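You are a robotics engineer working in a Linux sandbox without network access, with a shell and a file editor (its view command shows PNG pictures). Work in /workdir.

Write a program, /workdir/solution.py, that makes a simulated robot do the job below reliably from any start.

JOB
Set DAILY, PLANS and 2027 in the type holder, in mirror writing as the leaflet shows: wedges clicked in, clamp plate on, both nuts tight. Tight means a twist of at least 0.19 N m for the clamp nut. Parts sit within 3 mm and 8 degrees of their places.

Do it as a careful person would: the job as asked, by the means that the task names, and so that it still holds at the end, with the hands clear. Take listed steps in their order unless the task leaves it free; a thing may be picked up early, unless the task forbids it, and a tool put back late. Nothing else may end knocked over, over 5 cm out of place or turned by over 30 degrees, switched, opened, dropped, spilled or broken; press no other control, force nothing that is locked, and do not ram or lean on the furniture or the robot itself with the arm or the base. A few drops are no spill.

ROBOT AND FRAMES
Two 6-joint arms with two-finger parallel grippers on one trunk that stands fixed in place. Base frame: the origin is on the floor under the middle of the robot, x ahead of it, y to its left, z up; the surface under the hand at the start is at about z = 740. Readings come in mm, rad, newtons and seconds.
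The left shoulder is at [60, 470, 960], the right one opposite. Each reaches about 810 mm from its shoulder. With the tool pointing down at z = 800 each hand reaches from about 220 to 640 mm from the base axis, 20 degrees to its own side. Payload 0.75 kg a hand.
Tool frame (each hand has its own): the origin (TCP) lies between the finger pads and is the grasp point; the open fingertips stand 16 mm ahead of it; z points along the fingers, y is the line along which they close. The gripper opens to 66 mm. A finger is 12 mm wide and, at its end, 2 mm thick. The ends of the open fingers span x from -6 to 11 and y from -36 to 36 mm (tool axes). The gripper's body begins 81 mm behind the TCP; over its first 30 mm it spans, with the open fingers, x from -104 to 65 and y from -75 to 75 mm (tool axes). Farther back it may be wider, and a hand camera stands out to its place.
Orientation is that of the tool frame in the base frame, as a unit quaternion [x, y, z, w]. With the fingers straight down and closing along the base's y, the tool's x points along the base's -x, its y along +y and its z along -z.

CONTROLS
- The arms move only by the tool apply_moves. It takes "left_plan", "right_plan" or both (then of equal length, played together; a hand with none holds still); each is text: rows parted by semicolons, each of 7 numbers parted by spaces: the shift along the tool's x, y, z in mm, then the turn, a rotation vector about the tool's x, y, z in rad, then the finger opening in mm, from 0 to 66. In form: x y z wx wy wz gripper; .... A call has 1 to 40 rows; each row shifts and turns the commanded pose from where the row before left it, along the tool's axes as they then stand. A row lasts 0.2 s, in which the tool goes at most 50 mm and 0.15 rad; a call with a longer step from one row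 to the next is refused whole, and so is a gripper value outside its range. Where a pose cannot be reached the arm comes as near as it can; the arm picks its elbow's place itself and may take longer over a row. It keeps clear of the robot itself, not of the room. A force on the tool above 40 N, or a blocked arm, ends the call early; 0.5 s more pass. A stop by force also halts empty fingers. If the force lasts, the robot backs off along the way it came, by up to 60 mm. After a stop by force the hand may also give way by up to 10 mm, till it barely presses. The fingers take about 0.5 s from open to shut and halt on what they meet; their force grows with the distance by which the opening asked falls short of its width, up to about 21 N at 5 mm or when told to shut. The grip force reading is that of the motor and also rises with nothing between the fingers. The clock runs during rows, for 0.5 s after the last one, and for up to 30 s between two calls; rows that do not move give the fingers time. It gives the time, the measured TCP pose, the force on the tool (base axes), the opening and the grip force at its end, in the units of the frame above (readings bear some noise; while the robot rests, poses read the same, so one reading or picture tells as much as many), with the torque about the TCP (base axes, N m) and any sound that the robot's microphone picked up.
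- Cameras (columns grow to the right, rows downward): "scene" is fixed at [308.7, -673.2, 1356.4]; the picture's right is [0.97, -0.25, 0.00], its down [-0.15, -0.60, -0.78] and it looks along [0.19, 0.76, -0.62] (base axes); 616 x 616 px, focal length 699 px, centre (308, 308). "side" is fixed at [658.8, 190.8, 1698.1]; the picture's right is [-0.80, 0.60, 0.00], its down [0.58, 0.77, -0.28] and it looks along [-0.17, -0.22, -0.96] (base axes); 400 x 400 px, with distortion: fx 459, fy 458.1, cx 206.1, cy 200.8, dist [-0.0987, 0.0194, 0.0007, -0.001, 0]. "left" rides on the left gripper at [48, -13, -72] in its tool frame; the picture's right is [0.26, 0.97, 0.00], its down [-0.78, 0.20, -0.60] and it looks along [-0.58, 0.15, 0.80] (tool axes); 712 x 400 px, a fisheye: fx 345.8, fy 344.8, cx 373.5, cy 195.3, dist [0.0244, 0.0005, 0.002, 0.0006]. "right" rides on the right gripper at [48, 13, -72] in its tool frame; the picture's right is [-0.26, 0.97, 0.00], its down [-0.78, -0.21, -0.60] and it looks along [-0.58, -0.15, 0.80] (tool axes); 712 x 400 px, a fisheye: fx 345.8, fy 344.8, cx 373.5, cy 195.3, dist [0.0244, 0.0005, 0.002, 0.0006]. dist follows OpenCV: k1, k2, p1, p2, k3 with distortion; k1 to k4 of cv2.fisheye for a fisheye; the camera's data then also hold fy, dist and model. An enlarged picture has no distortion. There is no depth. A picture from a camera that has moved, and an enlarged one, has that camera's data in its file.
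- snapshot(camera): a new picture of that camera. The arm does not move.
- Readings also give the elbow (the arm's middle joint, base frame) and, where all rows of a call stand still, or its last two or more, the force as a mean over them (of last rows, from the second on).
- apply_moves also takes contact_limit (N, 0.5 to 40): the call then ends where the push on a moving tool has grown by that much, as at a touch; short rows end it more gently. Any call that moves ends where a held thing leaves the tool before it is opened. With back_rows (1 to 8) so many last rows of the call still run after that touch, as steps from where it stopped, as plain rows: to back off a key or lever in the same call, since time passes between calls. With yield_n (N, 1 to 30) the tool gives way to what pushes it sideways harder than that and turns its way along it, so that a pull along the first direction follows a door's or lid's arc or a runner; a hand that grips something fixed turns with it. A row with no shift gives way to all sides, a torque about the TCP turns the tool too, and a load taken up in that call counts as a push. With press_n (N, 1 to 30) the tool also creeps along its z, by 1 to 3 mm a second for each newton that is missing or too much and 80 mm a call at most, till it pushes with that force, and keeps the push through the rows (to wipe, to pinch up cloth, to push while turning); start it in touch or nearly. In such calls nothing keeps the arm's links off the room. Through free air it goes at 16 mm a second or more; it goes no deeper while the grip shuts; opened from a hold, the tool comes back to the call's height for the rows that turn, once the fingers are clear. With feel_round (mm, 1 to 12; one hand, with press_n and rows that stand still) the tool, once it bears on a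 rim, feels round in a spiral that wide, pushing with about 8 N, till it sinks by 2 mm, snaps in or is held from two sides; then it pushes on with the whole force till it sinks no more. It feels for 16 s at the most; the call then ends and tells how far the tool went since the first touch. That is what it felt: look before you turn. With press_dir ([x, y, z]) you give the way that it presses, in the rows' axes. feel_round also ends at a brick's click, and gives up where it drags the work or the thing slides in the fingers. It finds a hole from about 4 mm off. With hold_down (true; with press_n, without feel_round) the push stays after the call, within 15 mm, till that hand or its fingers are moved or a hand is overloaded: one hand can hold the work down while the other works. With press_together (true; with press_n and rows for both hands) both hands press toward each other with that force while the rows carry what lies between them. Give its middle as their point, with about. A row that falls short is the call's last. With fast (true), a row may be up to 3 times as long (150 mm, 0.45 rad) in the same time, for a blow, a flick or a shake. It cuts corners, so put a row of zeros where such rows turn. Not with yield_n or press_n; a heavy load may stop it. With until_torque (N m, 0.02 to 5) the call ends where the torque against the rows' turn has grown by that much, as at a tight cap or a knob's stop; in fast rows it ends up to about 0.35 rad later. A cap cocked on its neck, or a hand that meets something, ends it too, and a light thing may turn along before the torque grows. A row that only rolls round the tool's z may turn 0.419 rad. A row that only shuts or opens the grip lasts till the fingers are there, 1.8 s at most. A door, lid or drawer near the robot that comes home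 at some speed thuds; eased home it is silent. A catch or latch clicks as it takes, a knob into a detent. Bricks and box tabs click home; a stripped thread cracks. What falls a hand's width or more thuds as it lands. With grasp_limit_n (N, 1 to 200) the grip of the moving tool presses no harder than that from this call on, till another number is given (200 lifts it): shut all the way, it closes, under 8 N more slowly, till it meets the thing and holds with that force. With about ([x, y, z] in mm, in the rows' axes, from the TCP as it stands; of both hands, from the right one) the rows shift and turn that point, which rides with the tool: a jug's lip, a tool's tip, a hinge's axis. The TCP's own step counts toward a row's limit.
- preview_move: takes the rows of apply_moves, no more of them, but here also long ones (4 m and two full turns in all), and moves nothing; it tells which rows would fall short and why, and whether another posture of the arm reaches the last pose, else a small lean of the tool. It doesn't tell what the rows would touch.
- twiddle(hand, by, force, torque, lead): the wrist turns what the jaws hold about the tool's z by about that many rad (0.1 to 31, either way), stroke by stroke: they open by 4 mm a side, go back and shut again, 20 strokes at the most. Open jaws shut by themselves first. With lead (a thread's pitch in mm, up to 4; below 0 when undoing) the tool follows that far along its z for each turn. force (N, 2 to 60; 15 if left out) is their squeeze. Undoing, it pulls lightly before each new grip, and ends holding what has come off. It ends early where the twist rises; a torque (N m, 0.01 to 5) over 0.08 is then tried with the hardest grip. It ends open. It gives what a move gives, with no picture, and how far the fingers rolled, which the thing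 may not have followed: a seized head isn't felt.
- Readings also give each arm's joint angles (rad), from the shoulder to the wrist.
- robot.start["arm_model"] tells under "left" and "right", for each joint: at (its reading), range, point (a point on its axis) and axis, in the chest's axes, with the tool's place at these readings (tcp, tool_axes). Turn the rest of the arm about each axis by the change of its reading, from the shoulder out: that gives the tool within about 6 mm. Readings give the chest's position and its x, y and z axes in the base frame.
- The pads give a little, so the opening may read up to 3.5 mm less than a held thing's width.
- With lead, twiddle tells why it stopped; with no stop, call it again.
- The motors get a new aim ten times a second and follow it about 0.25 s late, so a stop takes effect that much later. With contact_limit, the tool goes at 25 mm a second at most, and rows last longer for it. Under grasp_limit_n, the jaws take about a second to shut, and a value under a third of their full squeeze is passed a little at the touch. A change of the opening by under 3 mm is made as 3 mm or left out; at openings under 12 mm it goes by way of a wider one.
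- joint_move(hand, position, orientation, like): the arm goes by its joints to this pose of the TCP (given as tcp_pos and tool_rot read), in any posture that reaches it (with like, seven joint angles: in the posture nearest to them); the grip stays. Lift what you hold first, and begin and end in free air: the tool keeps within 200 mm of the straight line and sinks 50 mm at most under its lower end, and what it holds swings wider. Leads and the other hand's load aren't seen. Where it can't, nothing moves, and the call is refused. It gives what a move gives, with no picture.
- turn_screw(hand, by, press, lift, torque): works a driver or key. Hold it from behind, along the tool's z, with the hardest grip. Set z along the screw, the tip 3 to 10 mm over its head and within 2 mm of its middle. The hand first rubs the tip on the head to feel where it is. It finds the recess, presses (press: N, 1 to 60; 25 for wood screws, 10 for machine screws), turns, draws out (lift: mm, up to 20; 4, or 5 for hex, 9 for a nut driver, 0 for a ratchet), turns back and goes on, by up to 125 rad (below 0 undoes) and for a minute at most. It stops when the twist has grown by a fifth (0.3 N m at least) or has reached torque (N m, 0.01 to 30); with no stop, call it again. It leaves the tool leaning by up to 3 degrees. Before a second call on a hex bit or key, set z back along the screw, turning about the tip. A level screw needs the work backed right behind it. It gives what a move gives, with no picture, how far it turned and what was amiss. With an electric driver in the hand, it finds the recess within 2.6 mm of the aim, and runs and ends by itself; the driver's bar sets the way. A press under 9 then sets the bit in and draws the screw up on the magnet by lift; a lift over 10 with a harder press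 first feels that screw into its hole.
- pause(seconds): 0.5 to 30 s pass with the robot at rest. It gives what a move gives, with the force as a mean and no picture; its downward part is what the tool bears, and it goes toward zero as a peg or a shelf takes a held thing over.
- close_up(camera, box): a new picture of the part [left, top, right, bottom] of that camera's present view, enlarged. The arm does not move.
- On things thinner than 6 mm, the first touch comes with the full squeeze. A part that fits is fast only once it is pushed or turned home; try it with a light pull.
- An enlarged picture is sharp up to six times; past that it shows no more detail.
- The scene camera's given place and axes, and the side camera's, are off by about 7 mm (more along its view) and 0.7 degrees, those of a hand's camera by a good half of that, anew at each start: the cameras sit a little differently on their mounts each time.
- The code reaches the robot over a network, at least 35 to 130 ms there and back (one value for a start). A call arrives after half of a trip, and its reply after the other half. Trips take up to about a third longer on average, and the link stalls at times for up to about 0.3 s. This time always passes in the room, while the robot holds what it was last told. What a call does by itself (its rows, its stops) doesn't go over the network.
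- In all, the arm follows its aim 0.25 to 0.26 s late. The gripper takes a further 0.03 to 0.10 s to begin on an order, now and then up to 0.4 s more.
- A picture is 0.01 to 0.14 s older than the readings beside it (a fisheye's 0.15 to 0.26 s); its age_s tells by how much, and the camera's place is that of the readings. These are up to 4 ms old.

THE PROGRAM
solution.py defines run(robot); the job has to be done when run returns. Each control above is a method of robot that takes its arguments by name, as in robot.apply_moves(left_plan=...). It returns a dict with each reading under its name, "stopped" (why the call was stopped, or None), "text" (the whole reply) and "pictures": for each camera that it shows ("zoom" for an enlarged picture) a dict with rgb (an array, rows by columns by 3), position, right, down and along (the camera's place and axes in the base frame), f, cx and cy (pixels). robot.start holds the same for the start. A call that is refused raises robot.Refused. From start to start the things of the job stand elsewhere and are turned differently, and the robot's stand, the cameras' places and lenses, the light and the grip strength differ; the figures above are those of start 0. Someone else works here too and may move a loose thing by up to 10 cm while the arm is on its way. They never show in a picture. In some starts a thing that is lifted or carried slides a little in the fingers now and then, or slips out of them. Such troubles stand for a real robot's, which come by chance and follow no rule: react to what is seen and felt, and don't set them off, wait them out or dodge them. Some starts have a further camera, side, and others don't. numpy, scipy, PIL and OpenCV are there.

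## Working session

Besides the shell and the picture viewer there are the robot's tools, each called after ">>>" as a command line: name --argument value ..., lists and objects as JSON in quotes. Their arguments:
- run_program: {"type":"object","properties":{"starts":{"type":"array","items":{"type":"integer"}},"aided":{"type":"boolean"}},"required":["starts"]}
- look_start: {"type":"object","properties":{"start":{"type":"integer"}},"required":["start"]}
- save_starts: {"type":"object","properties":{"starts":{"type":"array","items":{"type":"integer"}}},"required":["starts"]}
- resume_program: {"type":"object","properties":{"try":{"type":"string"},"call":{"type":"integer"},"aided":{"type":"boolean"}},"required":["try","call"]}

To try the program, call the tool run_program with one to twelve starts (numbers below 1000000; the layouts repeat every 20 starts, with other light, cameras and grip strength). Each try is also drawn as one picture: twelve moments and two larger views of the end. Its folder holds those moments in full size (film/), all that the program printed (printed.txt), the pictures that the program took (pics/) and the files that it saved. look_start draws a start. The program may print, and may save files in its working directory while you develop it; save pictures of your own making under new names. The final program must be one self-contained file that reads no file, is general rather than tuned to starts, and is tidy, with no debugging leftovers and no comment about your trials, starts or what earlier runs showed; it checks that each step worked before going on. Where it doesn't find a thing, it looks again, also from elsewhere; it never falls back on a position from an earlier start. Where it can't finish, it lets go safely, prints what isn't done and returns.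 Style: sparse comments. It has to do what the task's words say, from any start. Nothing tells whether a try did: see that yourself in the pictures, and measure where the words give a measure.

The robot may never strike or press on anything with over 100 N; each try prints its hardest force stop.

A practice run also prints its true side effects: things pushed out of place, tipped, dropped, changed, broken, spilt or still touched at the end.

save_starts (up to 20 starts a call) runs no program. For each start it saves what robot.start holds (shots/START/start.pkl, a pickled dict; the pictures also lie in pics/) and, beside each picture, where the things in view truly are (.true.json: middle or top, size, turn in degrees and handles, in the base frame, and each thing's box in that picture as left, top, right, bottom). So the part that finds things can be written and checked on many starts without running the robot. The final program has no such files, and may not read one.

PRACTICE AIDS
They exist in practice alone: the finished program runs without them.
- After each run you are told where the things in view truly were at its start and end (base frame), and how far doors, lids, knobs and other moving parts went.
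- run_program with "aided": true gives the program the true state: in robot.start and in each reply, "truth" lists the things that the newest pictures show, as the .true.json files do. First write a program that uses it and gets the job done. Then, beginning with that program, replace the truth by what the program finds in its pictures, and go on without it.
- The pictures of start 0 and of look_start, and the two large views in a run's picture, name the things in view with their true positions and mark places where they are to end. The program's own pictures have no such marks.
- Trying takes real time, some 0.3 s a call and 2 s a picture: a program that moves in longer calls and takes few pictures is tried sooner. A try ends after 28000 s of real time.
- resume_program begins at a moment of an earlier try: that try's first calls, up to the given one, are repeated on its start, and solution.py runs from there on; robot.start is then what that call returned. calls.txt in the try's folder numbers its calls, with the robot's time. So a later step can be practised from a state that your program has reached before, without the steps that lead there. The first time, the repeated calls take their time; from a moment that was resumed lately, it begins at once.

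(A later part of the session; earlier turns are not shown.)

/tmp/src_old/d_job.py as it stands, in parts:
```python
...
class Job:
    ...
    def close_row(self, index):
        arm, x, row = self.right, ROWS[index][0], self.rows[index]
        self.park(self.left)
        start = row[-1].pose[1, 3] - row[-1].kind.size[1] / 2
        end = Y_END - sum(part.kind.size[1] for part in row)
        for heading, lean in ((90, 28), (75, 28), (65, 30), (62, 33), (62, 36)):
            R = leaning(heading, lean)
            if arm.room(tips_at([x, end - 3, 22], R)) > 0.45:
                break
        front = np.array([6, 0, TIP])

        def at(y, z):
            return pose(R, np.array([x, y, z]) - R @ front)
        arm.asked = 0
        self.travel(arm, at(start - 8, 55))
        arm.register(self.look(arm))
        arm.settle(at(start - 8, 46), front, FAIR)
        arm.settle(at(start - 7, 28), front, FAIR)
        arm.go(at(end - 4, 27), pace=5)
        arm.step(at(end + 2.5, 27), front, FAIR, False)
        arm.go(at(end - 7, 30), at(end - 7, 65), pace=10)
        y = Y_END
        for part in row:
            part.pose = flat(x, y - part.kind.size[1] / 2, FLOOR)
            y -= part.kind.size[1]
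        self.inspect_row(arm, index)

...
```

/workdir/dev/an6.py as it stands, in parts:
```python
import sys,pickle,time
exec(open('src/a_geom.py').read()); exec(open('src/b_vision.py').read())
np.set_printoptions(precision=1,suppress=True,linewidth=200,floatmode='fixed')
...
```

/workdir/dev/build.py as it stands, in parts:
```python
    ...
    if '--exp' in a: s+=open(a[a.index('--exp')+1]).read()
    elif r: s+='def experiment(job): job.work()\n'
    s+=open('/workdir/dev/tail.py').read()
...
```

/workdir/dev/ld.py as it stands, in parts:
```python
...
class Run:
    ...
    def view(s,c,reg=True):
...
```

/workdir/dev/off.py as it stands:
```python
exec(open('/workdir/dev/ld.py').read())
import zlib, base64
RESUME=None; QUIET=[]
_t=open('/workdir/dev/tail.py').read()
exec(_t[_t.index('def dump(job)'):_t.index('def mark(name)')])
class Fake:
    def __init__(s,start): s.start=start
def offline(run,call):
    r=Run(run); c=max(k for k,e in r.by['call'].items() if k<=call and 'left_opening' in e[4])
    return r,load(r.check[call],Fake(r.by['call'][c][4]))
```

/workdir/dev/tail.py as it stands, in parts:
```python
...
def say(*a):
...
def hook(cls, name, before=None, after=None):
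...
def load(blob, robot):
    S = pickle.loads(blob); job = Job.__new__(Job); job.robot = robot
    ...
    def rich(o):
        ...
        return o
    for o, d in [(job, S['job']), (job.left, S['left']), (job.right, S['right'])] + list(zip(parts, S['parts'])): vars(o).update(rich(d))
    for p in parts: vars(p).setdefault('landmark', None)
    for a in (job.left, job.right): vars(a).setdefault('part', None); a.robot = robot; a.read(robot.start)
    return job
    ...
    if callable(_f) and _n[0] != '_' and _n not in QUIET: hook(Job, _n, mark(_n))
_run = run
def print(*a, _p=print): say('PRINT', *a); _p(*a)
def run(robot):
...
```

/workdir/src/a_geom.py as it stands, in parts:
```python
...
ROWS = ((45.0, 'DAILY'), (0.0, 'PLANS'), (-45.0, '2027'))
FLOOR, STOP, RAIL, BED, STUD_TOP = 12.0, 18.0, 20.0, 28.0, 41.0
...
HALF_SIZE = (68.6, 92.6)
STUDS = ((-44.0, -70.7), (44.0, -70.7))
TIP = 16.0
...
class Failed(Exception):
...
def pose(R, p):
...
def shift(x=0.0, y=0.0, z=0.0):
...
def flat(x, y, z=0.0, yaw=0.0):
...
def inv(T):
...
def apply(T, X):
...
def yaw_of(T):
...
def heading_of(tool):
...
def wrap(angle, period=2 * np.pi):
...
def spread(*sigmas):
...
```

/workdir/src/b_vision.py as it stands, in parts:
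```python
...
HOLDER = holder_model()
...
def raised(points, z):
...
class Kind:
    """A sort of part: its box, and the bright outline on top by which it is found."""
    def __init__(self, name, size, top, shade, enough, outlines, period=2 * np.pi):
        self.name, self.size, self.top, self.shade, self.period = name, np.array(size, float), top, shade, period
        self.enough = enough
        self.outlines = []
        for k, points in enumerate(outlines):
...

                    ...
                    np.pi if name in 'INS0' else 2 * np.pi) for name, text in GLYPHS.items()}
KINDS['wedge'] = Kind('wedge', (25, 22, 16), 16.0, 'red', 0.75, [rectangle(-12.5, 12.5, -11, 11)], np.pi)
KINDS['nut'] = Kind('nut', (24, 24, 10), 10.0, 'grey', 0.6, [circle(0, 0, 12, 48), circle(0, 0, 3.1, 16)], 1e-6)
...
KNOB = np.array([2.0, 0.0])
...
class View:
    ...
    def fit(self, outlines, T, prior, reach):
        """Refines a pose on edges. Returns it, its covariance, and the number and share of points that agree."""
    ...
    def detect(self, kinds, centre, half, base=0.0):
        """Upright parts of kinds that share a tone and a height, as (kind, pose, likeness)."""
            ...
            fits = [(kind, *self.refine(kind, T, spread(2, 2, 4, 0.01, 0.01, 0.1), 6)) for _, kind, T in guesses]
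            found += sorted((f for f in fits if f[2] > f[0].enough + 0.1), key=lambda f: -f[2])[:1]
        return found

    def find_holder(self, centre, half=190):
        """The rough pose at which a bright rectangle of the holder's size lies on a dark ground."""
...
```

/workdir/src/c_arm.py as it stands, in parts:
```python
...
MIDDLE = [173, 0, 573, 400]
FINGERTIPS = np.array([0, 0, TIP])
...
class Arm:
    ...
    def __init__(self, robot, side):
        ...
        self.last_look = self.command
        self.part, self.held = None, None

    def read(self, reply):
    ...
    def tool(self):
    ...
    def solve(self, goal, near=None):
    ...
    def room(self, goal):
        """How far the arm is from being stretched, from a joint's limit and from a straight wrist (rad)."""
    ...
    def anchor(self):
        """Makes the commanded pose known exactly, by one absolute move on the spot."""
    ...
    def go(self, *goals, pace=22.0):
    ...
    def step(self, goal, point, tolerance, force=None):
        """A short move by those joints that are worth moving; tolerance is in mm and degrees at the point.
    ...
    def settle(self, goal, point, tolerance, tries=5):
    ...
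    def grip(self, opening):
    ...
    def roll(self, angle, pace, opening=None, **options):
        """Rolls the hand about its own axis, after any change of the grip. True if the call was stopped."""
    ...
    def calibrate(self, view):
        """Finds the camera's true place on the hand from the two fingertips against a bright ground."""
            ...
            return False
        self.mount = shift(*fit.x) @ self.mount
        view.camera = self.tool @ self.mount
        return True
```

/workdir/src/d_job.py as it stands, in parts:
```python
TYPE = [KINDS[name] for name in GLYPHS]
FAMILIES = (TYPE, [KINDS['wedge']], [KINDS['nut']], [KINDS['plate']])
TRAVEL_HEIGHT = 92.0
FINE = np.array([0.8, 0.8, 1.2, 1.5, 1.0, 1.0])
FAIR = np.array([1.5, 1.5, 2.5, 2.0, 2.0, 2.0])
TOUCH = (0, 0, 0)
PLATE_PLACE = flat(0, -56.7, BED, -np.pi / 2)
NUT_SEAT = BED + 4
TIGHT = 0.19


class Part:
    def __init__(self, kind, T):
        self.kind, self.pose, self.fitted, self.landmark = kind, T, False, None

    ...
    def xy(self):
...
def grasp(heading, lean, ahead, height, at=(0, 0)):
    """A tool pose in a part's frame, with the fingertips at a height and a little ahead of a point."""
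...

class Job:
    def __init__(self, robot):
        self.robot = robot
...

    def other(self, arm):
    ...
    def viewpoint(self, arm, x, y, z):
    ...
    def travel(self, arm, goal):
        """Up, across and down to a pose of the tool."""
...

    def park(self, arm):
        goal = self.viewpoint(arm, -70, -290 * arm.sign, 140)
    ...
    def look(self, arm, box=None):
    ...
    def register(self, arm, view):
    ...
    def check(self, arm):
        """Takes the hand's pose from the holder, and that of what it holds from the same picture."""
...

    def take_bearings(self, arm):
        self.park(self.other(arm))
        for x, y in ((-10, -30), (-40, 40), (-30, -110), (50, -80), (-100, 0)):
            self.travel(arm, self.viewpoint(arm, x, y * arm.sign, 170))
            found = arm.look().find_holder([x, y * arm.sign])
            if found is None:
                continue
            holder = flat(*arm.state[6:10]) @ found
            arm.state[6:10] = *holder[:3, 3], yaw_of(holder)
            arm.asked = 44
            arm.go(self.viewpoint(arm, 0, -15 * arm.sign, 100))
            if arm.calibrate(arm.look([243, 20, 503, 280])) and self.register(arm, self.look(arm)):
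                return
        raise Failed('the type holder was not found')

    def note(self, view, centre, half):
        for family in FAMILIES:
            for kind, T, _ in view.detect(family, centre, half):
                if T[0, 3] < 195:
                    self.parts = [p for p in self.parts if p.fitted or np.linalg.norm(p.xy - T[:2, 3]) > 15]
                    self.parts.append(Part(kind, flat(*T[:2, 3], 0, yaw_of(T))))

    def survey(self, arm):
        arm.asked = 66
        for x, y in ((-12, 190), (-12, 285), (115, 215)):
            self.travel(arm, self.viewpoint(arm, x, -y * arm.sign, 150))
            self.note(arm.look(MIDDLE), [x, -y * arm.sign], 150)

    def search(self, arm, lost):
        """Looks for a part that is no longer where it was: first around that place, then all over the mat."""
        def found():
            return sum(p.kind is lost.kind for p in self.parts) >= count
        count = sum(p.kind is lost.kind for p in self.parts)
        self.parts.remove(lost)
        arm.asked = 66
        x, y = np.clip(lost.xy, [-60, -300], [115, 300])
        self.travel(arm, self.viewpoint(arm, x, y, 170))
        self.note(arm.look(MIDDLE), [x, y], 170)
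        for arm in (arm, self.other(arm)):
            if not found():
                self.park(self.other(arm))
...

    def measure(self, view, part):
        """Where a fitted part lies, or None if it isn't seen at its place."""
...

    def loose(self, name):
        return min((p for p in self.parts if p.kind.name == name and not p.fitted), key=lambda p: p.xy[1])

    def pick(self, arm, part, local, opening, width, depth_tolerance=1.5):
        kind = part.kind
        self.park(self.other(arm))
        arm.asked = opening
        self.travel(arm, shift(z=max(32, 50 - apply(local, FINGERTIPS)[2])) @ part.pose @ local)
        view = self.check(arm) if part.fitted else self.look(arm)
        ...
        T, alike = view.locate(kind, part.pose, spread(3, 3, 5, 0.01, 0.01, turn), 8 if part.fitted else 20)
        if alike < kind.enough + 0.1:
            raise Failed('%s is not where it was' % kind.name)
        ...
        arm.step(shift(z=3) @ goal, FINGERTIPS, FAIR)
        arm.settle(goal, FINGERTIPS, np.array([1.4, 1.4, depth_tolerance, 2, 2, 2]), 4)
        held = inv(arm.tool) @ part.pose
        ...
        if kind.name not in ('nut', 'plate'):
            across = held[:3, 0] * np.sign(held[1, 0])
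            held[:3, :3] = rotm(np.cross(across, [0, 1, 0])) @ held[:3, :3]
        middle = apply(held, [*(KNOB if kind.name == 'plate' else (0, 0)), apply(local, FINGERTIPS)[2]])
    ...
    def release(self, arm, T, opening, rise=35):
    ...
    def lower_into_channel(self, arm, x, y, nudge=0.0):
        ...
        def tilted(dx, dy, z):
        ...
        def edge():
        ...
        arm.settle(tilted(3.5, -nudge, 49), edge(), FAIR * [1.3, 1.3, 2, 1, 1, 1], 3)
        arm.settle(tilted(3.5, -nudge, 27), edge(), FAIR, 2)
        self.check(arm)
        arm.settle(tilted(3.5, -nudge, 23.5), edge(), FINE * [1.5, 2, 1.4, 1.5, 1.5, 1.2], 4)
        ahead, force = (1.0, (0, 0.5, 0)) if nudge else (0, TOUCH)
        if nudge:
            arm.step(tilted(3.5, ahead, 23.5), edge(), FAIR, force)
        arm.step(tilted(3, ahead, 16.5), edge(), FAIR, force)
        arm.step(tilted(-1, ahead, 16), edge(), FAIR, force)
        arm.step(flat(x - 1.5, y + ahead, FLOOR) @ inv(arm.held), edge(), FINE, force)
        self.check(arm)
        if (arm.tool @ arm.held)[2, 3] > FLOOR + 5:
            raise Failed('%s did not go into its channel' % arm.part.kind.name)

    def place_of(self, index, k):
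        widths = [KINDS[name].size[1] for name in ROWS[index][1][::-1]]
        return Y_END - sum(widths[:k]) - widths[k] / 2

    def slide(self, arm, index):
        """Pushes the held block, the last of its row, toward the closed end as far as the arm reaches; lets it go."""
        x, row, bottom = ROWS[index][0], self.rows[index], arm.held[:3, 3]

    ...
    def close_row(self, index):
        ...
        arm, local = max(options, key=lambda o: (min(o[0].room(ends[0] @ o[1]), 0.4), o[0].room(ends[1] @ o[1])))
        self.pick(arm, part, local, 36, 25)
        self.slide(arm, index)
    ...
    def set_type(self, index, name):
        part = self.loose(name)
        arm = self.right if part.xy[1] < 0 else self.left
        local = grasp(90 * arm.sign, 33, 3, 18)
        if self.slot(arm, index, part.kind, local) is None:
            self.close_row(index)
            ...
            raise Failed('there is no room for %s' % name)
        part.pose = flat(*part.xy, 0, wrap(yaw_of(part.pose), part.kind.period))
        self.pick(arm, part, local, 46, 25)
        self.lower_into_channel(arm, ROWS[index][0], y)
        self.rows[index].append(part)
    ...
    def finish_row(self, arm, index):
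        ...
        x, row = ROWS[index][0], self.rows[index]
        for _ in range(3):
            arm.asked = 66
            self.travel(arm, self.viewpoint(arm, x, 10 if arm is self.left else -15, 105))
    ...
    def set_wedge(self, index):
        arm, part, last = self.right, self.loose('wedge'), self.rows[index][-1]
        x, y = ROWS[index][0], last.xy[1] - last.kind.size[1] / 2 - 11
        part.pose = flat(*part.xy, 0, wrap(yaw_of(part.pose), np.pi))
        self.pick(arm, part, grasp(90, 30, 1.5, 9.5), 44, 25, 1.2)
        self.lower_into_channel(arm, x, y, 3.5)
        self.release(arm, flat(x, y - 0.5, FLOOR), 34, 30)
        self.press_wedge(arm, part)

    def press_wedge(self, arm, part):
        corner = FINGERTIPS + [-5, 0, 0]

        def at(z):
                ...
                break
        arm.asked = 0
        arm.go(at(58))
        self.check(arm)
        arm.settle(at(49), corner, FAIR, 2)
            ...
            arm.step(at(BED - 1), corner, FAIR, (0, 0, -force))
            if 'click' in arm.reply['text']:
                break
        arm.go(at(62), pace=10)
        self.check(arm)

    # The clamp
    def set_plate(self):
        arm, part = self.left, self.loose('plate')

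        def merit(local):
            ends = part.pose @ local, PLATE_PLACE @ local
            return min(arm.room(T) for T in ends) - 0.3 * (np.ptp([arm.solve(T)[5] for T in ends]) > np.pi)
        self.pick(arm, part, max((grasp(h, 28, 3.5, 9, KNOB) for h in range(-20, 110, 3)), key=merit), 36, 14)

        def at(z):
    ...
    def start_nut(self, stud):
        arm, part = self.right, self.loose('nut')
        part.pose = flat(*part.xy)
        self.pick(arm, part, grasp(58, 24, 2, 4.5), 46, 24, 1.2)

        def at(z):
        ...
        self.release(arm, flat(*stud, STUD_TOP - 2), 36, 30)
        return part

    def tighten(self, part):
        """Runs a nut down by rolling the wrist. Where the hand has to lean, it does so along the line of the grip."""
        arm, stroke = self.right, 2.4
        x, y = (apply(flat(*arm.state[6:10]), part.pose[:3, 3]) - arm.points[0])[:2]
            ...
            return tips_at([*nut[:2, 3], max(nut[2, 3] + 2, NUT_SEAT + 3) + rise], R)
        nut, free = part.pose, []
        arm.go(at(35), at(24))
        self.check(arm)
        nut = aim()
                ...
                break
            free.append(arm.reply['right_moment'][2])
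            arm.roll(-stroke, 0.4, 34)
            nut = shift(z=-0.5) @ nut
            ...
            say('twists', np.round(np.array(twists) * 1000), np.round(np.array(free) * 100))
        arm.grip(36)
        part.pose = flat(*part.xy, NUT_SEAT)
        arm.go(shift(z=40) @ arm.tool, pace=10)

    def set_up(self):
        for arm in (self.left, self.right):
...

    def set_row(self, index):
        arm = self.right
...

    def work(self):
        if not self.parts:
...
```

View /tmp/m.png

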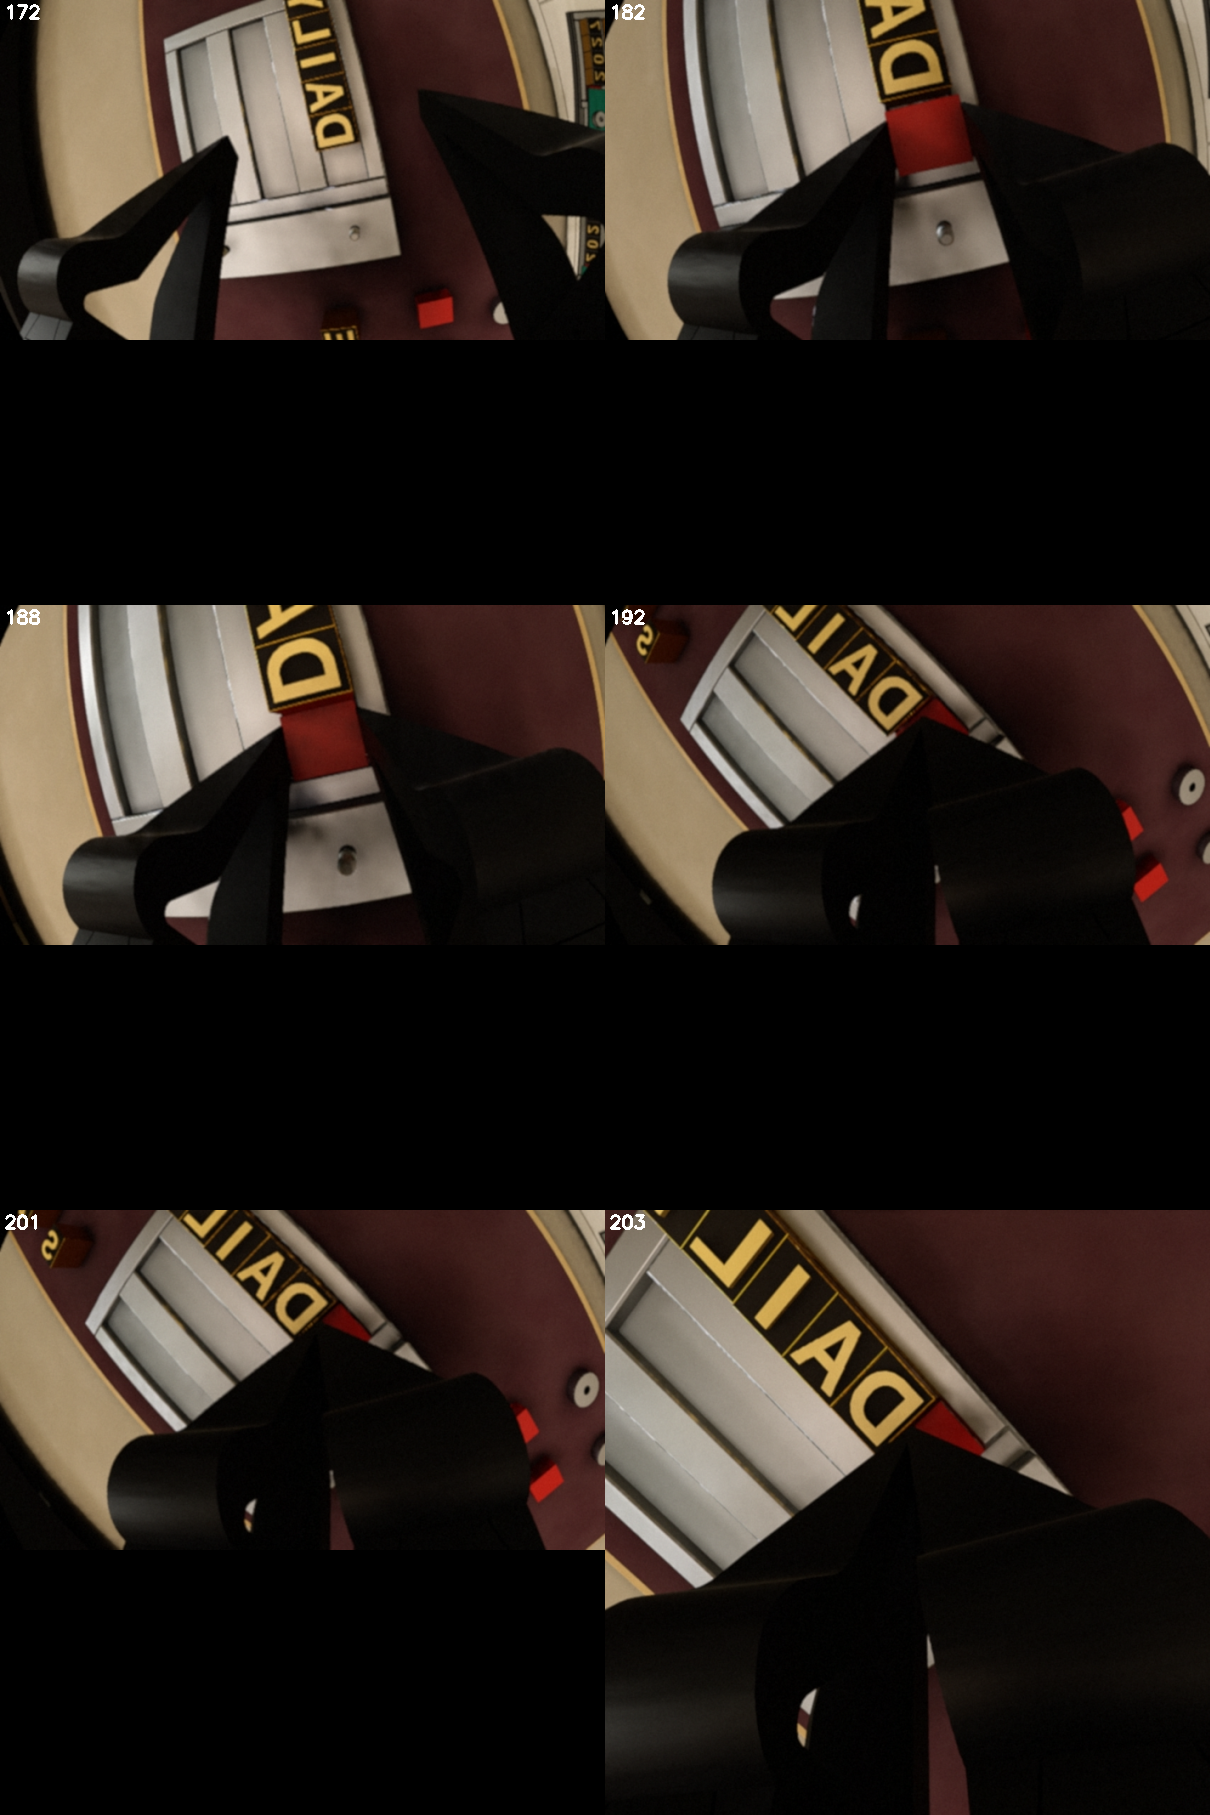

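```bash
cd /workdir
grep -n "roll\|>>" runs/018_start0/log.txt | cut -c1-200 | tail -32; python3 - <<'E'
import pickle
D=pickle.load(open('/workdir/runs/020_start0/log.pkl','rb'))
e=[e for e in D['log'] if e[0]=='call' and e[1]==197][0]
print(e[4].keys()); print(e[4]['text'][-300:])
E
```

```text
6: 197 shut lead [  4.0 -45.0   8.0  -1.0  -8.0   2.0] roll -0.977 tip [-43.9 -67.2  35.7] [10.3, 11.3, 0.6] [-0.15, 0.1, 0.03] 21.60
7: 198 turned lead [  7.0 -38.0  -7.0   2.0   1.0   9.0] roll 1.415 tip [-44.4 -69.6  35.2] [-2.8, -4.0, -1.6] [0.15, -0.13, 0.12] 21.30
9: 200 back lead [  5.0 -37.0  -2.0  -1.0  -6.0 -13.0] roll -0.962 tip [-44.6 -68.6  37.2] [-0.8, -0.7, -2.1] [-0.06, -0.01, -0.03] 34.30
16: 204 shut lead [  2.0 -16.0  -1.0  -0.0  -5.0   2.0] roll -0.967 tip [-45.0 -66.5  36.8] [-4.6, -4.8, 2.7] [0.1, -0.17, 0.0] 21.60
17: 205 turned lead [  7.0 -18.0   1.0   2.0  -9.0   8.0] roll 1.426 tip [-43.1 -69.5  36.1] [-3.1, -5.0, 3.4] [0.19, -0.05, 0.1] 21.60
19: 207 back lead [  6.0 -19.0   0.0  -0.0  -6.0 -10.0] roll -0.955 tip [-43.5 -68.2  35.3] [-0.4, -1.5, 1.1] [-0.04, 0.04, -0.02] 33.50
26: 211 shut lead [  8.0 -24.0   0.0  -3.0  -2.0   3.0] roll -0.951 tip [-44.2 -65.9  34.8] [4.9, 5.0, 1.8] [-0.03, 0.0, -0.1] 21.60
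27: 212 turned lead [ 12.0 -23.0  -3.0   5.0  -3.0   9.0] roll 1.442 tip [-43.0 -69.6  34.7] [5.2, 1.7, 2.4] [0.09, -0.03, 0.08] 21.60
29: 214 back lead [  4.0 -22.0  -4.0  -1.0   3.0  -9.0] roll -0.939 tip [-45.5 -64.5  34.8] [3.4, 2.7, 0.6] [-0.01, 0.07, -0.05] 33.50
36: 218 shut lead [  2.0 -24.0  -4.0  -2.0  -2.0   2.0] roll -0.929 tip [-43.8 -65.2  34.4] [-0.7, -1.9, 0.1] [0.14, -0.06, 0.0] 21.60
37: 219   >> apply_moves stopped in row 12 (right hand): the torque grew by the amount asked; the commanded pose is now the measured one stopped in row 12 (right hand): the torque grew by the amount a
38: 219 turned lead [  8.0 -28.0   2.0   3.0 -11.0   2.0] roll 1.374 tip [-41.9 -69.6  34.2] [4.8, 5.6, 1.6] [-0.09, 0.11, -0.33] 21.60
40: 220 more lead [  8.0 -27.0   1.0   4.0 -11.0  30.0] roll 1.386 tip [-41.9 -69.8  34.2] [3.7, 2.3, 1.8] [-0.02, 0.17, 0.19] 21.60
41: 221 more lead [  7.0 -27.0   1.0   8.0 -12.0  30.0] roll 1.426 tip [-41.9 -69.9  34.2] [-4.0, -6.0, 0.6] [0.04, -0.15, 0.29] 21.60
42: 222 more lead [  7.0 -28.0   4.0   6.0 -15.0  35.0] roll 1.461 tip [-42.2 -69.9  34.3] [-6.3, -8.4, -0.3] [0.03, -0.13, 0.36] 21.60
43: 223 more lead [  7.0 -28.0   3.0   6.0 -15.0  33.0] roll 1.503 tip [-42.2 -70.0  34.3] [-4.8, -5.1, 0.4] [0.11, -0.22, 0.37] 21.60
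44: 224 more lead [  7.0 -28.0   3.0   8.0 -15.0  30.0] roll 1.546 tip [-42.1 -70.1  34.2] [1.2, -0.1, 1.8] [-0.1, 0.23, 0.31] 21.60
45: 225 more lead [  7.0 -28.0   4.0   8.0 -16.0  35.0] roll 1.581 tip [-42.2 -70.1  34.2] [2.1, 1.2, 1.4] [-0.11, 0.21, 0.34] 21.80
46: 226 more lead [  8.0 -28.0   3.0   6.0 -15.0  36.0] roll 1.620 tip [-42.2 -70.3  34.1] [0.3, -0.2, 2.2] [-0.01, 0.12, 0.32] 22.10
47: 227 more lead [  9.0 -28.0   2.0   5.0 -16.0  34.0] roll 1.662 tip [-42.2 -70.6  34.1] [0.4, 0.8, 1.9] [-0.05, -0.15, 0.36] 22.40
48: 228 more lead [  9.0 -27.0   1.0   7.0 -14.0  31.0] roll 1.705 tip [-42.2 -70.7  34.0] [4.5, 3.7, 2.7] [-0.14, 0.18, 0.25] 22.60
49: 229 more lead [  9.0 -27.0   1.0   5.0 -15.0  34.0] roll 1.742 tip [-42.2 -70.9  34.0] [-3.9, -4.1, -0.1] [-0.03, -0.09, 0.31] 22.90
50: 230 more lead [  9.0 -26.0  -1.0   5.0 -13.0  31.0] roll 1.785 tip [-42.2 -70.9  33.9] [5.1, 5.9, 3.4] [-0.17, 0.21, 0.29] 22.90
51: 231 more lead [  9.0 -26.0  -3.0   7.0 -12.0  34.0] roll 1.822 tip [-42.3 -71.1  33.7] [5.8, 5.3, 2.4] [-0.11, 0.12, 0.23] 22.90
52: 232 more lead [  9.0 -24.0  -6.0   7.0 -11.0  30.0] roll 1.866 tip [-42.6 -71.3  33.7] [-7.3, -8.0, -0.1] [0.07, -0.2, 0.29] 22.90
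53: 233 more lead [  9.0 -23.0 -10.0   7.0  -5.0  23.0] roll 1.913 tip [-42.6 -71.2  33.5] [6.6, 6.5, 2.3] [-0.08, 0.15, 0.2] 22.90
55: 234 open lead [  9.0 -22.0 -10.0   4.0 -11.0  23.0] roll 1.913 tip [-43.8 -71.5  33.9] [-3.5, -3.0, -0.9] [0.05, -0.12, 0.01] 34.10
dict_keys(['stopped', 'text', 't', 'left_tcp_pos', 'left_tool_rot', 'left_contact_force', 'left_moment', 'left_opening', 'left_gripper_force', 'left_joint angles', 'left_elbow', 'right_tcp_pos', 'right_tool_rot', 'right_contact_force', 'right_moment', 'right_opening', 'right_gripper_force', 'right_joint angles', 'right_elbow', "right joints allow a turn about the tool's z of", 'chest position', 'chest axes', 'heard'])
: 16.7
right_joint angles: [0.74, 1.016, 0.0, 0.853, 0.079, 0.923, 2.758]
right_elbow: [270.9, -276.9, 1068.0]
right joints allow a turn about the tool's z of: [0.175, -5.76]
chest position: [-0.5, -0.0, 960.1]
chest axes: [[1.0, 0.0, 0.0003], [0.0, 1.0, -0.0001], [-0.0003, 0.0001, 1.0]]
heard: snap
```

```bash
cd /workdir && cp src/d_job.py dev/d_job_v1.py && python3 - <<'E'
s=open('src/b_vision.py').read()
s=s.replace("KINDS['wedge'] = Kind('wedge', (25, 22, 16), 16.0, 'red', 0.75,","KINDS['wedge'] = Kind('wedge', (25, 22, 16), 16.0, 'red', 0.62,")
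s=s.replace("if f[2] > f[0].enough + 0.1), key","if f[2] > f[0].plain), key")
s=s.replace("        self.enough = enough\n","        self.enough, self.plain = enough, 0.85 if size[1] < 50 else 0.7\n")
open('src/b_vision.py','w').write(s)

s=open('src/c_arm.py').read()
s=s.replace("self.part, self.held = None, None","self.part, self.held, self.calibrated = None, None, False")
s=s.replace("""        self.mount = shift(*fit.x) @ self.mount
        view.camera = self.tool @ self.mount
        return True""","""        self.mount, self.calibrated = shift(*fit.x) @ self.mount, True
        view.camera = self.tool @ self.mount
        return True""")
open('src/c_arm.py','w').write(s)

s=open('src/d_job.py').read()
s=s.replace('''TIGHT = 0.19
''','''TIGHT = 0.19
BACK_OF_MAT = 198.0
NEEDED = [name for _, text in ROWS for name in text] + ['wedge'] * 3 + ['plate'] + ['nut'] * 2
''')
s=s.replace('''class Job:
''','''def hand_points(opening):
    """Points on the fingers and on the front of the gripper's body, in the tool's frame."""
    edges = [((x, y, TIP), (far_x, far_y, -45)) for x, far_x in ((6, 22), (0, 0), (-6, -32)) for y, far_y in ((0, 0), (2, 25))]
    edges += [((x, 25, -45), (x, 62, -52)) for x in (-20, 0, 22)]
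    finger = np.vstack([np.linspace(a, b, 9) for a, b in edges]) + [0, opening / 2, 0]
    body = raised(np.moveaxis(np.mgrid[-104:66:13, -75:76:15], 0, -1).reshape(-1, 2), -81.0)
    return np.vstack([finger, finger * [1, -1, 1], body])


class Job:
''')
a=s.index("    def take_bearings(self, arm):"); b=s.index("    def measure(self, view, part):")
s=s[:a]+'''    def take_bearings(self, arm):
        self.park(self.other(arm))
        arm.asked = 44
        if arm.calibrated:
            self.travel(arm, self.viewpoint(arm, 0, -15 * arm.sign, 110))
            if self.register(arm, self.look(arm)):
                return
        for x, y in ((-10, -30), (-40, 40), (-30, -110), (50, -80), (-100, 0)):
            self.travel(arm, self.viewpoint(arm, x, y * arm.sign, 170))
            found = arm.look().find_holder([x, y * arm.sign])
            if found is None:
                continue
            holder = flat(*arm.state[6:10]) @ found
            arm.state[6:10] = *holder[:3, 3], yaw_of(holder)
            arm.cov[6:10, 6:10] += spread(8, 8, 0, 0.03) * arm.calibrated
            for x in (0, 12, -12):
                arm.go(self.viewpoint(arm, x, -15 * arm.sign, 100))
                if arm.calibrated or arm.calibrate(arm.look([243, 20, 503, 280])):
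                    if self.register(arm, self.look(arm)):
                        return
        raise Failed('the type holder was not found')

    def note(self, view, centre, half, base=0.0):
        for family in FAMILIES:
            for kind, T, _ in view.detect(family, centre, half, base):
                near = [p for p in self.parts if np.linalg.norm(p.xy - T[:2, 3]) < 15]
                if T[0, 3] < BACK_OF_MAT and not any(p.fitted and p.kind is kind for p in near):
                    self.parts = [p for p in self.parts if p.fitted or p not in near]
                    on_holder = (np.abs(T[:2, 3]) < HALF_SIZE).all()
                    self.parts.append(Part(kind, flat(*T[:2, 3], T[2, 3] * on_holder, yaw_of(T))))

    def missing(self):
        names = [part.kind.name for part in self.parts]
        return [name for name in sorted(set(NEEDED)) if names.count(name) < NEEDED.count(name)]

    def survey(self, arm, spots):
        self.park(self.other(arm))
        arm.asked = 66
        for x, y in spots:
            self.travel(arm, self.viewpoint(arm, x, -y * arm.sign, 150))
            self.note(arm.look(MIDDLE), [x, -y * arm.sign], 150, 0.0 if y > 60 else FLOOR + 4)

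    def take_stock(self):
        """Finds the holder and all loose parts afresh, looking farther afield for any that are missing."""
        self.parts = [part for part in self.parts if part.fitted]
        for arm in (self.left, self.right):
            self.take_bearings(arm)
            self.survey(arm, ((-12, 190), (-12, 285), (115, 215)))
        for spots in (((0, 30), (80, 90), (-100, 70)), ((-100, 210), (-90, 340), (20, 380), (115, 330))):
            for arm in (self.right, self.left):
                if self.missing():
                    self.survey(arm, spots)
        if self.missing():
            raise Failed('%s not found' % ', '.join(self.missing()))

'''+s[b:]
a=s.index("    def loose(self, name):"); b=s.index("    def pick(self")
s=s[:a]+'''    def clearance(self, tool, opening, ignore):
        """By how much the hand stays above the mat, the holder, the leaflet and the parts."""
        X = apply(tool, hand_points(opening))
        ground = np.maximum(0, 2.5 * (X[:, 0] - BACK_OF_MAT))
        boxes = [(p.pose, p.kind.size[:2] / 2, p.pose[2, 3] + max(p.kind.top, 16)) for p in self.parts if p is not ignore]
        boxes += [(flat(*(a + b)[:2] / 2), (b - a)[:2] / 2, b[2]) for a, b in HOLDER.bars]
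        for T, half, top in boxes + [(flat(*stud), np.array([3, 3]), STUD_TOP) for stud in STUDS]:
            ground = np.maximum(ground, top * (np.abs(apply(inv(T), X)[:, :2]) < half + 2).all(1))
        return (X[:, 2] - ground).min()

    def opening_for(self, arm, part, T, local):
        """The widest useful opening with which a grasp of the part at T is reached without touching anything."""
        width = gripped_width(part.kind, local)
        if arm.room(T @ local) > 0.42:
            return next((width + gap for gap in (21, 15, 10) if self.clearance(T @ local, width + gap, part) > 0.5), None)

    def fetch(self, name, options):
        """Picks up a loose part by the first arm and grasp that work; if none does, it is moved to a better place."""
        parts = sorted((p for p in self.parts if p.kind.name == name and not p.fitted), key=lambda p: p.xy[1])
        for _ in range(4):
            for part in parts:
                part.pose = flat(*part.pose[:3, 3], wrap(yaw_of(part.pose), part.kind.period))
                for arm, local in options(part):
                    if self.opening_for(arm, part, part.pose, local):
                        return arm, part, local
            self.relocate(parts[0])
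        raise Failed('%s lies where it cannot be taken' % name)

    def free_place(self, arm, part, held):
        """A clear spot on the mat where the arm can put the part down, as nearly square to the holder as may be."""
        spots = [(x, -y * arm.sign) for x in range(-45, 125, 15) for y in range(145, 335, 15)]
        spots.sort(key=lambda xy: np.linalg.norm(np.subtract(xy, [0, -220 * arm.sign])))
        reach = np.linalg.norm(part.kind.size[:2]) / 2
        for gap in (20, 10):
            clear = [xy for xy in spots if all(
                np.linalg.norm(np.maximum(np.abs(apply(inv(p.pose), [*xy, 0])[:2]) - p.kind.size[:2] / 2, 0)) > reach + gap
                for p in self.parts if p is not part) and abs(xy[1]) > HALF_SIZE[1] + reach + gap]
            for yaw in np.radians(sorted(range(-180, 180, 30), key=abs)):
                for T in (flat(*xy, 0, yaw) for xy in clear[::max(1, len(clear) // 12)]):
                    if self.opening_for(arm, part, T, inv(held)):
                        return T

    def put_down(self, arm):
        part = arm.part
        T = self.free_place(arm, part, arm.held)
        if T is None:
            raise Failed('there is no place to put %s down' % part.kind.name)
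        goal = T @ inv(arm.held)
        self.travel(arm, shift(z=36) @ goal)
        arm.settle(shift(z=14) @ goal, FINGERTIPS, FAIR, 2)
        for z in (4, -1):
            arm.step(shift(z=z) @ goal, FINGERTIPS, FAIR, TOUCH)
        self.release(arm, T, arm.opening + 12, 40)
        part.fitted = False

    def relocate(self, part):
        options = []
        for arm in (self.right, self.left):
            for local in (usual_grasp(part.kind, heading, lean) for heading in (0, 90, 180, 270) for lean in (28, 14, 0)):
                if self.opening_for(arm, part, part.pose, local):
                    T = self.free_place(arm, part, inv(local))
                    if T is not None:
                        turn = abs(wrap(yaw_of(T), part.kind.period))
                        options.append((turn - 0.2 * min(arm.room(part.pose @ local), 1), len(options), arm, local))
        if not options:
            raise Failed('%s is out of reach' % part.kind.name)
        arm, local = min(options)[2:]
        self.pick(arm, part, local)
        self.put_down(arm)

    def recover(self):
        """Frees both hands and finds out again where everything is."""
        for arm in (self.right, self.left):
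            if arm.opening < 5:
                arm.part = None
            if arm.tool[2, 3] < TRAVEL_HEIGHT - 10:
                if not arm.part and 5 < arm.opening < 32:
                    arm.grip(arm.opening + 10)
                arm.go(shift(z=TRAVEL_HEIGHT - arm.tool[2, 3]) @ arm.tool, pace=10)
            arm.anchor()
            if arm.part:
                self.put_down(arm)
        self.take_stock()

'''+s[b:]
s=s.replace('''    def pick(self, arm, part, local, opening, width, depth_tolerance=1.5):
        kind = part.kind
        self.park(self.other(arm))
        arm.asked = opening
''','''    def pick(self, arm, part, local):
        kind, width = part.kind, gripped_width(part.kind, local)
        self.park(self.other(arm))
        arm.asked = 36 if part.fitted else self.opening_for(arm, part, part.pose, local)
''')
s=s.replace("if alike < kind.enough + 0.1:","if alike < kind.plain:")
s=s.replace("np.array([1.4, 1.4, depth_tolerance, 2, 2, 2])","np.array([1.4, 1.4, 1.5 if kind in TYPE else 1.2, 2, 2, 2])")
s=s.replace('''            across = held[:3, 0] * np.sign(held[1, 0])
''','''            axis = np.abs(held[1, :2]).argmax()
            across = held[:3, axis] * np.sign(held[1, axis])
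''')
s=s.replace('''def hand_points(opening):''','''def usual_grasp(kind, heading, lean):
    ahead, height, at = {'wedge': (1.5, 9.5, (0, 0)), 'nut': (2, 4.5, (0, 0)), 'plate': (3.5, 9, KNOB)}.get(kind.name, (3, 18, (0, 0)))
    return grasp(heading, lean, ahead, height, at)


def gripped_width(kind, local):
    return 14.0 if kind.name == 'plate' else kind.size[np.abs(local[:2, 1]).argmax()]


def hand_points(opening):''')
s=s.replace("self.pick(arm, part, local, 36, 25)","self.pick(arm, part, local)")
s=s.replace('''        part = self.loose(name)
        arm = self.right if part.xy[1] < 0 else self.left
        local = grasp(90 * arm.sign, 33, 3, 18)
''','''        def options(part):
            arms = (self.right, self.left) if part.xy[1] < 0 else (self.left, self.right)
            return [(arm, usual_grasp(part.kind, 90 * arm.sign, 33)) for arm in arms]
        arm, part, local = self.fetch(name, options)
''')
s=s.replace('''        part.pose = flat(*part.xy, 0, wrap(yaw_of(part.pose), part.kind.period))
        self.pick(arm, part, local, 46, 25)
''','''        self.pick(arm, part, local)
''')
s=s.replace('''        arm, part, last = self.right, self.loose('wedge'), self.rows[index][-1]
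        x, y = ROWS[index][0], last.xy[1] - last.kind.size[1] / 2 - 11
        part.pose = flat(*part.xy, 0, wrap(yaw_of(part.pose), np.pi))
        self.pick(arm, part, grasp(90, 30, 1.5, 9.5), 44, 25, 1.2)
''','''        last = self.rows[index][-1]
        x, y = ROWS[index][0], last.xy[1] - last.kind.size[1] / 2 - 11
        arm, part, local = self.fetch('wedge', lambda part: [(self.right, usual_grasp(part.kind, 90, 30))])
        self.pick(arm, part, local)
''')
s=s.replace("if 'click' in arm.reply['text']:\n                break\n","if 'snap' in arm.reply['text']:\n                break\n        else:\n            say('NO SNAP')\n")
s=s.replace('''        arm, part = self.left, self.loose('plate')

        def merit(local):
            ends = part.pose @ local, PLATE_PLACE @ local
            return min(arm.room(T) for T in ends) - 0.3 * (np.ptp([arm.solve(T)[5] for T in ends]) > np.pi)
        self.pick(arm, part, max((grasp(h, 28, 3.5, 9, KNOB) for h in range(-20, 110, 3)), key=merit), 36, 14)
''','''        def options(part):
            def merit(local):
                ends = part.pose @ local, PLATE_PLACE @ local
                return min(self.left.room(T) for T in ends) - 0.3 * (np.ptp([self.left.solve(T)[5] for T in ends]) > np.pi)
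            grasps = sorted((usual_grasp(part.kind, h, 28) for h in range(-20, 110, 3)), key=merit, reverse=True)
            return [(self.left, local) for local in grasps if self.left.room(PLATE_PLACE @ local) > 0.4]
        arm, part, local = self.fetch('plate', options)
        self.pick(arm, part, local)
''')
s=s.replace('''        arm, part = self.right, self.loose('nut')
        part.pose = flat(*part.xy)
        self.pick(arm, part, grasp(58, 24, 2, 4.5), 46, 24, 1.2)
''','''        def options(part):
            return [(self.right, usual_grasp(part.kind, heading, 24)) for heading in (58, 40, 75, 20, 95, 0)]
        arm, part, local = self.fetch('nut', options)
        self.pick(arm, part, local)
        arm.held = arm.held @ flat(0, 0, 0, heading_of(inv(arm.held)) - np.radians(58))
''')
a=s.index("        for _ in range(3):\n            arm.grip(34)"); b=s.index("        arm.grip(36)\n        part.pose = flat(*part.xy, NUT_SEAT)")
s=s[:a]+'''        for torque in (0.2, 0.24, 0.28, 0.34):
            arm.grip(34)
            arm.anchor()
            arm.settle(at() @ flat(0, 0, 0, 0.8), FINGERTIPS, tolerance, 3)
            arm.grip(0)
            say('LADDER', torque, arm.roll(0.6, 0.03, until_torque=torque), arm.q[5])
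'''+s[b:]
s=s.replace("        nut, free = part.pose, []\n","        nut = part.pose\n").replace("            free.append(arm.reply['right_moment'][2])\n","")
a=s.index("    def set_up(self):"); b=s.index("    def set_row(self")
s=s[:a]+s[b:]
a=s.index("    def work(self):")
s=s[:a]+'''    def proceed(self):
        for index in range(3):
            self.set_row(index)
        for index in range(sum(p.fitted for p in self.parts if p.kind.name == 'wedge'), 3):
            self.set_wedge(index)
        if not any(p.fitted for p in self.parts if p.kind.name == 'plate'):
            self.set_plate()
        for stud in STUDS[sum(p.fitted for p in self.parts if p.kind.name == 'nut'):]:
            self.tighten(self.start_nut(stud))
        self.park(self.right)

    def work(self, fresh=True):
        setbacks, best = 0, 0
        while setbacks < 3:
            try:
                if fresh:
                    self.recover()
                return self.proceed()
            except (Failed, self.robot.Refused) as trouble:
                print('Trouble:', trouble)
                progress = sum(part.fitted for part in self.parts)
                setbacks, best, fresh = 1 if progress > best else setbacks + 1, max(best, progress), True
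        print('Not done')


def run(robot):
    Job(robot).work()
'''
open('src/d_job.py','w').write(s)
s=open('dev/build.py').read()
s=s.replace("job.work()","job.work(False)")
open('dev/build.py','w').write(s)
s=open('dev/tail.py').read()
s=s.replace("vars(a).setdefault('part', None);","vars(a).setdefault('part', None); vars(a).setdefault('calibrated', True);")
open('dev/tail.py','w').write(s)
E
echo "other viewpoint travel look note slot park check work register measure place_of set_row clearance opening_for free_place missing proceed fetch" > dev/quiet.txt
sed -n '/def recover/,/def pick/p' src/d_job.py; cat > /tmp/t.py <<'E'
exec(open('/workdir/dev/off.py').read())
r,job=offline('019',32)
for a in (job.left,job.right): a.calibrated=True
t=time.time()
for p in job.parts:
    arm=job.right if p.xy[1]<0 else job.left
    k=p.kind.name
    local=usual_grasp(p.kind,*( (90,30) if k=='wedge' else (58,24) if k=='nut' else (47,28) if k=='plate' else (90*arm.sign,33)))
    print(k,p.pose[:3,3],'room %.2f'%arm.room(p.pose@local),[round(job.clearance(p.pose@local,gripped_width(p.kind,local)+g,p),1) for g in (21,15,10)], job.opening_for(arm,p,p.pose,local))
print(time.time()-t)
for n in ('D','plate','nut','A'):
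    p=[p for p in job.parts if p.kind.name==n][0]; arm=job.right if p.xy[1]<0 else job.left
    t=time.time(); T=job.free_place(arm,p,inv(usual_grasp(p.kind,90*arm.sign,28))); print(n,None if T is None else (T[:3,3],np.degrees(yaw_of(T))),time.time()-t)
E
python3 /tmp/t.py
```

```text
    def recover(self):
        """Frees both hands and finds out again where everything is."""
        for arm in (self.right, self.left):
            if arm.opening < 5:
                arm.part = None
            if arm.tool[2, 3] < TRAVEL_HEIGHT - 10:
                if not arm.part and 5 < arm.opening < 32:
                    arm.grip(arm.opening + 10)
                arm.go(shift(z=TRAVEL_HEIGHT - arm.tool[2, 3]) @ arm.tool, pace=10)
            arm.anchor()
            if arm.part:
                self.put_down(arm)
        self.take_stock()

    def pick(self, arm, part, local):
P [-40.2 326.7   0.0] room 1.00 [np.float64(14.7), np.float64(14.7), np.float64(14.7)] 46.0
S [-41.0 154.9   0.0] room 0.85 [np.float64(14.7), np.float64(14.7), np.float64(14.7)] 46.0
2 [-40.8 212.0   0.0] room 0.89 [np.float64(14.7), np.float64(14.7), np.float64(14.7)] 46.0
L [-40.3 269.3   0.0] room 0.95 [np.float64(14.7), np.float64(14.7), np.float64(14.7)] 46.0
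2 [ 23.3 211.8   0.0] room 1.02 [np.float64(14.7), np.float64(14.7), np.float64(14.7)] 46.0
K [ 22.7 324.0   0.0] room 1.10 [np.float64(14.7), np.float64(14.7), np.float64(14.7)] 46.0
A [ 24.0 264.9   0.0] room 1.03 [np.float64(14.7), np.float64(14.7), np.float64(14.7)] 46.0
A [ 25.4 149.7   0.0] room 0.99 [np.float64(14.7), np.float64(14.7), np.float64(14.7)] 46.0
plate [125.0 220.6   0.0] room 0.60 [np.float64(6.2), np.float64(6.2), np.float64(6.2)] 35.0
D [ -36.7 -328.1    0.0] room 0.98 [np.float64(14.7), np.float64(14.7), np.float64(14.7)] 46.0
0 [ -36.8 -271.0    0.0] room 0.93 [np.float64(14.7), np.float64(14.7), np.float64(14.7)] 46.0
Y [ -36.7 -214.0    0.0] room 0.89 [np.float64(14.7), np.float64(14.7), np.float64(14.7)] 46.0
L [ -36.6 -157.3    0.0] room 0.86 [np.float64(14.7), np.float64(14.7), np.float64(14.7)] 46.0
N [  27.0 -214.1    0.0] room 1.02 [np.float64(14.7), np.float64(14.7), np.float64(14.7)] 46.0
I [  26.9 -322.5    0.0] room 1.08 [np.float64(14.7), np.float64(14.7), np.float64(14.7)] 46.0
E [  27.2 -151.6    0.0] room 0.99 [np.float64(14.7), np.float64(14.7), np.float64(14.7)] 46.0
7 [  27.8 -265.2    0.0] room 1.05 [np.float64(14.7), np.float64(14.7), np.float64(14.7)] 46.0
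wedge [  96.6 -265.3    0.0] room 1.05 [np.float64(6.5), np.float64(6.5), np.float64(6.5)] 46.0
wedge [  96.7 -208.9    0.0] room 0.94 [np.float64(6.5), np.float64(6.5), np.float64(6.5)] 46.0
wedge [  96.6 -152.2    0.0] room 0.78 [np.float64(6.5), np.float64(6.5), np.float64(6.5)] 46.0
nut [ 155.2 -240.0    0.0] room 0.85 [np.float64(2.1), np.float64(2.1), np.float64(2.1)] 45.0
nut [ 155.3 -171.5    0.0] room 0.62 [np.float64(2.1), np.float64(2.1), np.float64(2.1)] 45.0
0.12092232704162598
D (array([ -30.0, -325.0,    0.0]), np.float64(0.0)) 0.025211572647094727
plate (array([120.0, 220.0,   0.0]), np.float64(0.0)) 0.014592647552490234
nut (array([  90.0, -325.0,    0.0]), np.float64(0.0)) 0.02606344223022461
A (array([ 15.0, 265.0,   0.0]), np.float64(0.0)) 0.012340307235717773
```

```bash
cd /workdir && python3 - <<'E'
s=open('src/d_job.py').read()
s=s.replace("self.kind, self.pose, self.fitted, self.landmark = kind, T, False, None","self.kind, self.pose, self.landmark = kind, T, None\n        self.fitted = self.secured = False")
s=s.replace('''                self.put_down(arm)
        self.take_stock()
''','''                self.put_down(arm)
        self.rows = [[part for part in row if part.fitted] for row in self.rows]
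        self.take_stock()
''')
s=s.replace('''        self.press_wedge(arm, part)

    def press_wedge(self, arm, part):
        corner = FINGERTIPS + [-5, 0, 0]
''','''        return part

    def press_wedge(self, part):
        arm, corner = self.right, FINGERTIPS + [-5, 0, 0]
''')
s=s.replace('''        arm.asked = 0
        arm.go(at(58))
''','''        self.park(self.left)
        self.approach(arm, at(58), 0)
''')
s=s.replace('''        arm.go(at(62), pace=10)
        self.check(arm)
''','''        arm.go(at(62), pace=10)
        part.secured = True
''')
s=s.replace('''    def park(self, arm):''','''    def approach(self, arm, goal, opening):
        """As travel, but directly where the hand is close by already."""
        arm.asked = opening
        if np.linalg.norm((arm.tool - goal)[:2, 3]) < 30:
            arm.go(goal)
        else:
            self.travel(arm, goal)

    def park(self, arm):''')
s=s.replace('''        arm.go(at(35), at(24))
''','''        self.park(self.left)
        self.approach(arm, at(35), 36)
        arm.go(at(24))
''')
s=s.replace("        part.pose = flat(*part.xy, NUT_SEAT)\n","        part.pose, part.secured = flat(*part.xy, NUT_SEAT), True\n")
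a=s.index("    def proceed(self):"); b=s.index("    def work(self")
s=s[:a]+'''    def placed(self, name, x):
        return next((p for p in self.parts if p.fitted and p.kind.name == name and abs(p.xy[0] - x) < 15), None)

    def proceed(self):
        for index in range(3):
            self.set_row(index)
        for index, (x, _) in enumerate(ROWS):
            wedge = self.placed('wedge', x) or self.set_wedge(index)
            if not wedge.secured:
                self.press_wedge(wedge)
        if not self.placed('plate', 0):
            self.set_plate()
        for stud in STUDS:
            nut = self.placed('nut', stud[0]) or self.start_nut(stud)
            if not nut.secured:
                self.tighten(nut)
        self.park(self.right)

'''+s[b:]
old=s[s.index("        arm.settle(tilted(3.5, -nudge, 27), edge(), FAIR, 2)"):s.index("    def place_of(self")]
new='''        ahead, force = (1.0, (0, 0.5, 0)) if nudge else (0, TOUCH)
        for _ in range(3):
            arm.settle(tilted(3.5, -nudge, 27), edge(), FAIR, 2)
            self.check(arm)
            arm.settle(tilted(3.5, -nudge, 23.5), edge(), FINE * [1.5, 2, 1.4, 1.5, 1.5, 1.2], 4)
            if nudge:
                arm.step(tilted(3.5, ahead, 23.5), edge(), FAIR, force)
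            arm.step(tilted(3, ahead, 16.5), edge(), FAIR, force)
            arm.step(tilted(-1, ahead, 16), edge(), FAIR, force)
            arm.step(flat(x - 1.5, y + ahead, FLOOR) @ inv(arm.held), edge(), FINE, force)
            self.check(arm)
            if (arm.tool @ arm.held)[2, 3] < FLOOR + 4.5:
                return
            arm.step(shift(z=8) @ arm.tool, edge(), FAIR, TOUCH)
        raise Failed('%s did not go into its channel' % arm.part.kind.name)

'''
s=s.replace(old,new)
open('src/d_job.py','w').write(s)
s=open('dev/tail.py').read()
s=s.replace("for p in parts: vars(p).setdefault('landmark', None)","for p in parts: vars(p).setdefault('landmark', None); vars(p).setdefault('secured', False)")
s=s.replace("_run = run\n","""def _rb(s):
    if s.parts:
        for cam, box in (('scene', [150, 130, 616, 596]),):
            s.robot.close_up(camera=cam, box=box)
        for a in (s.left, s.right):
            if a.part: a.look()
hook(Job, 'recover', _rb)
_run = run
""")
open('dev/tail.py','w').write(s)
E
sed -i 's/$/ placed approach/' dev/quiet.txt; python3 dev/build.py; python3 -m pyflakes solution.py 2>/dev/null | head
```

```text
(no output)
```

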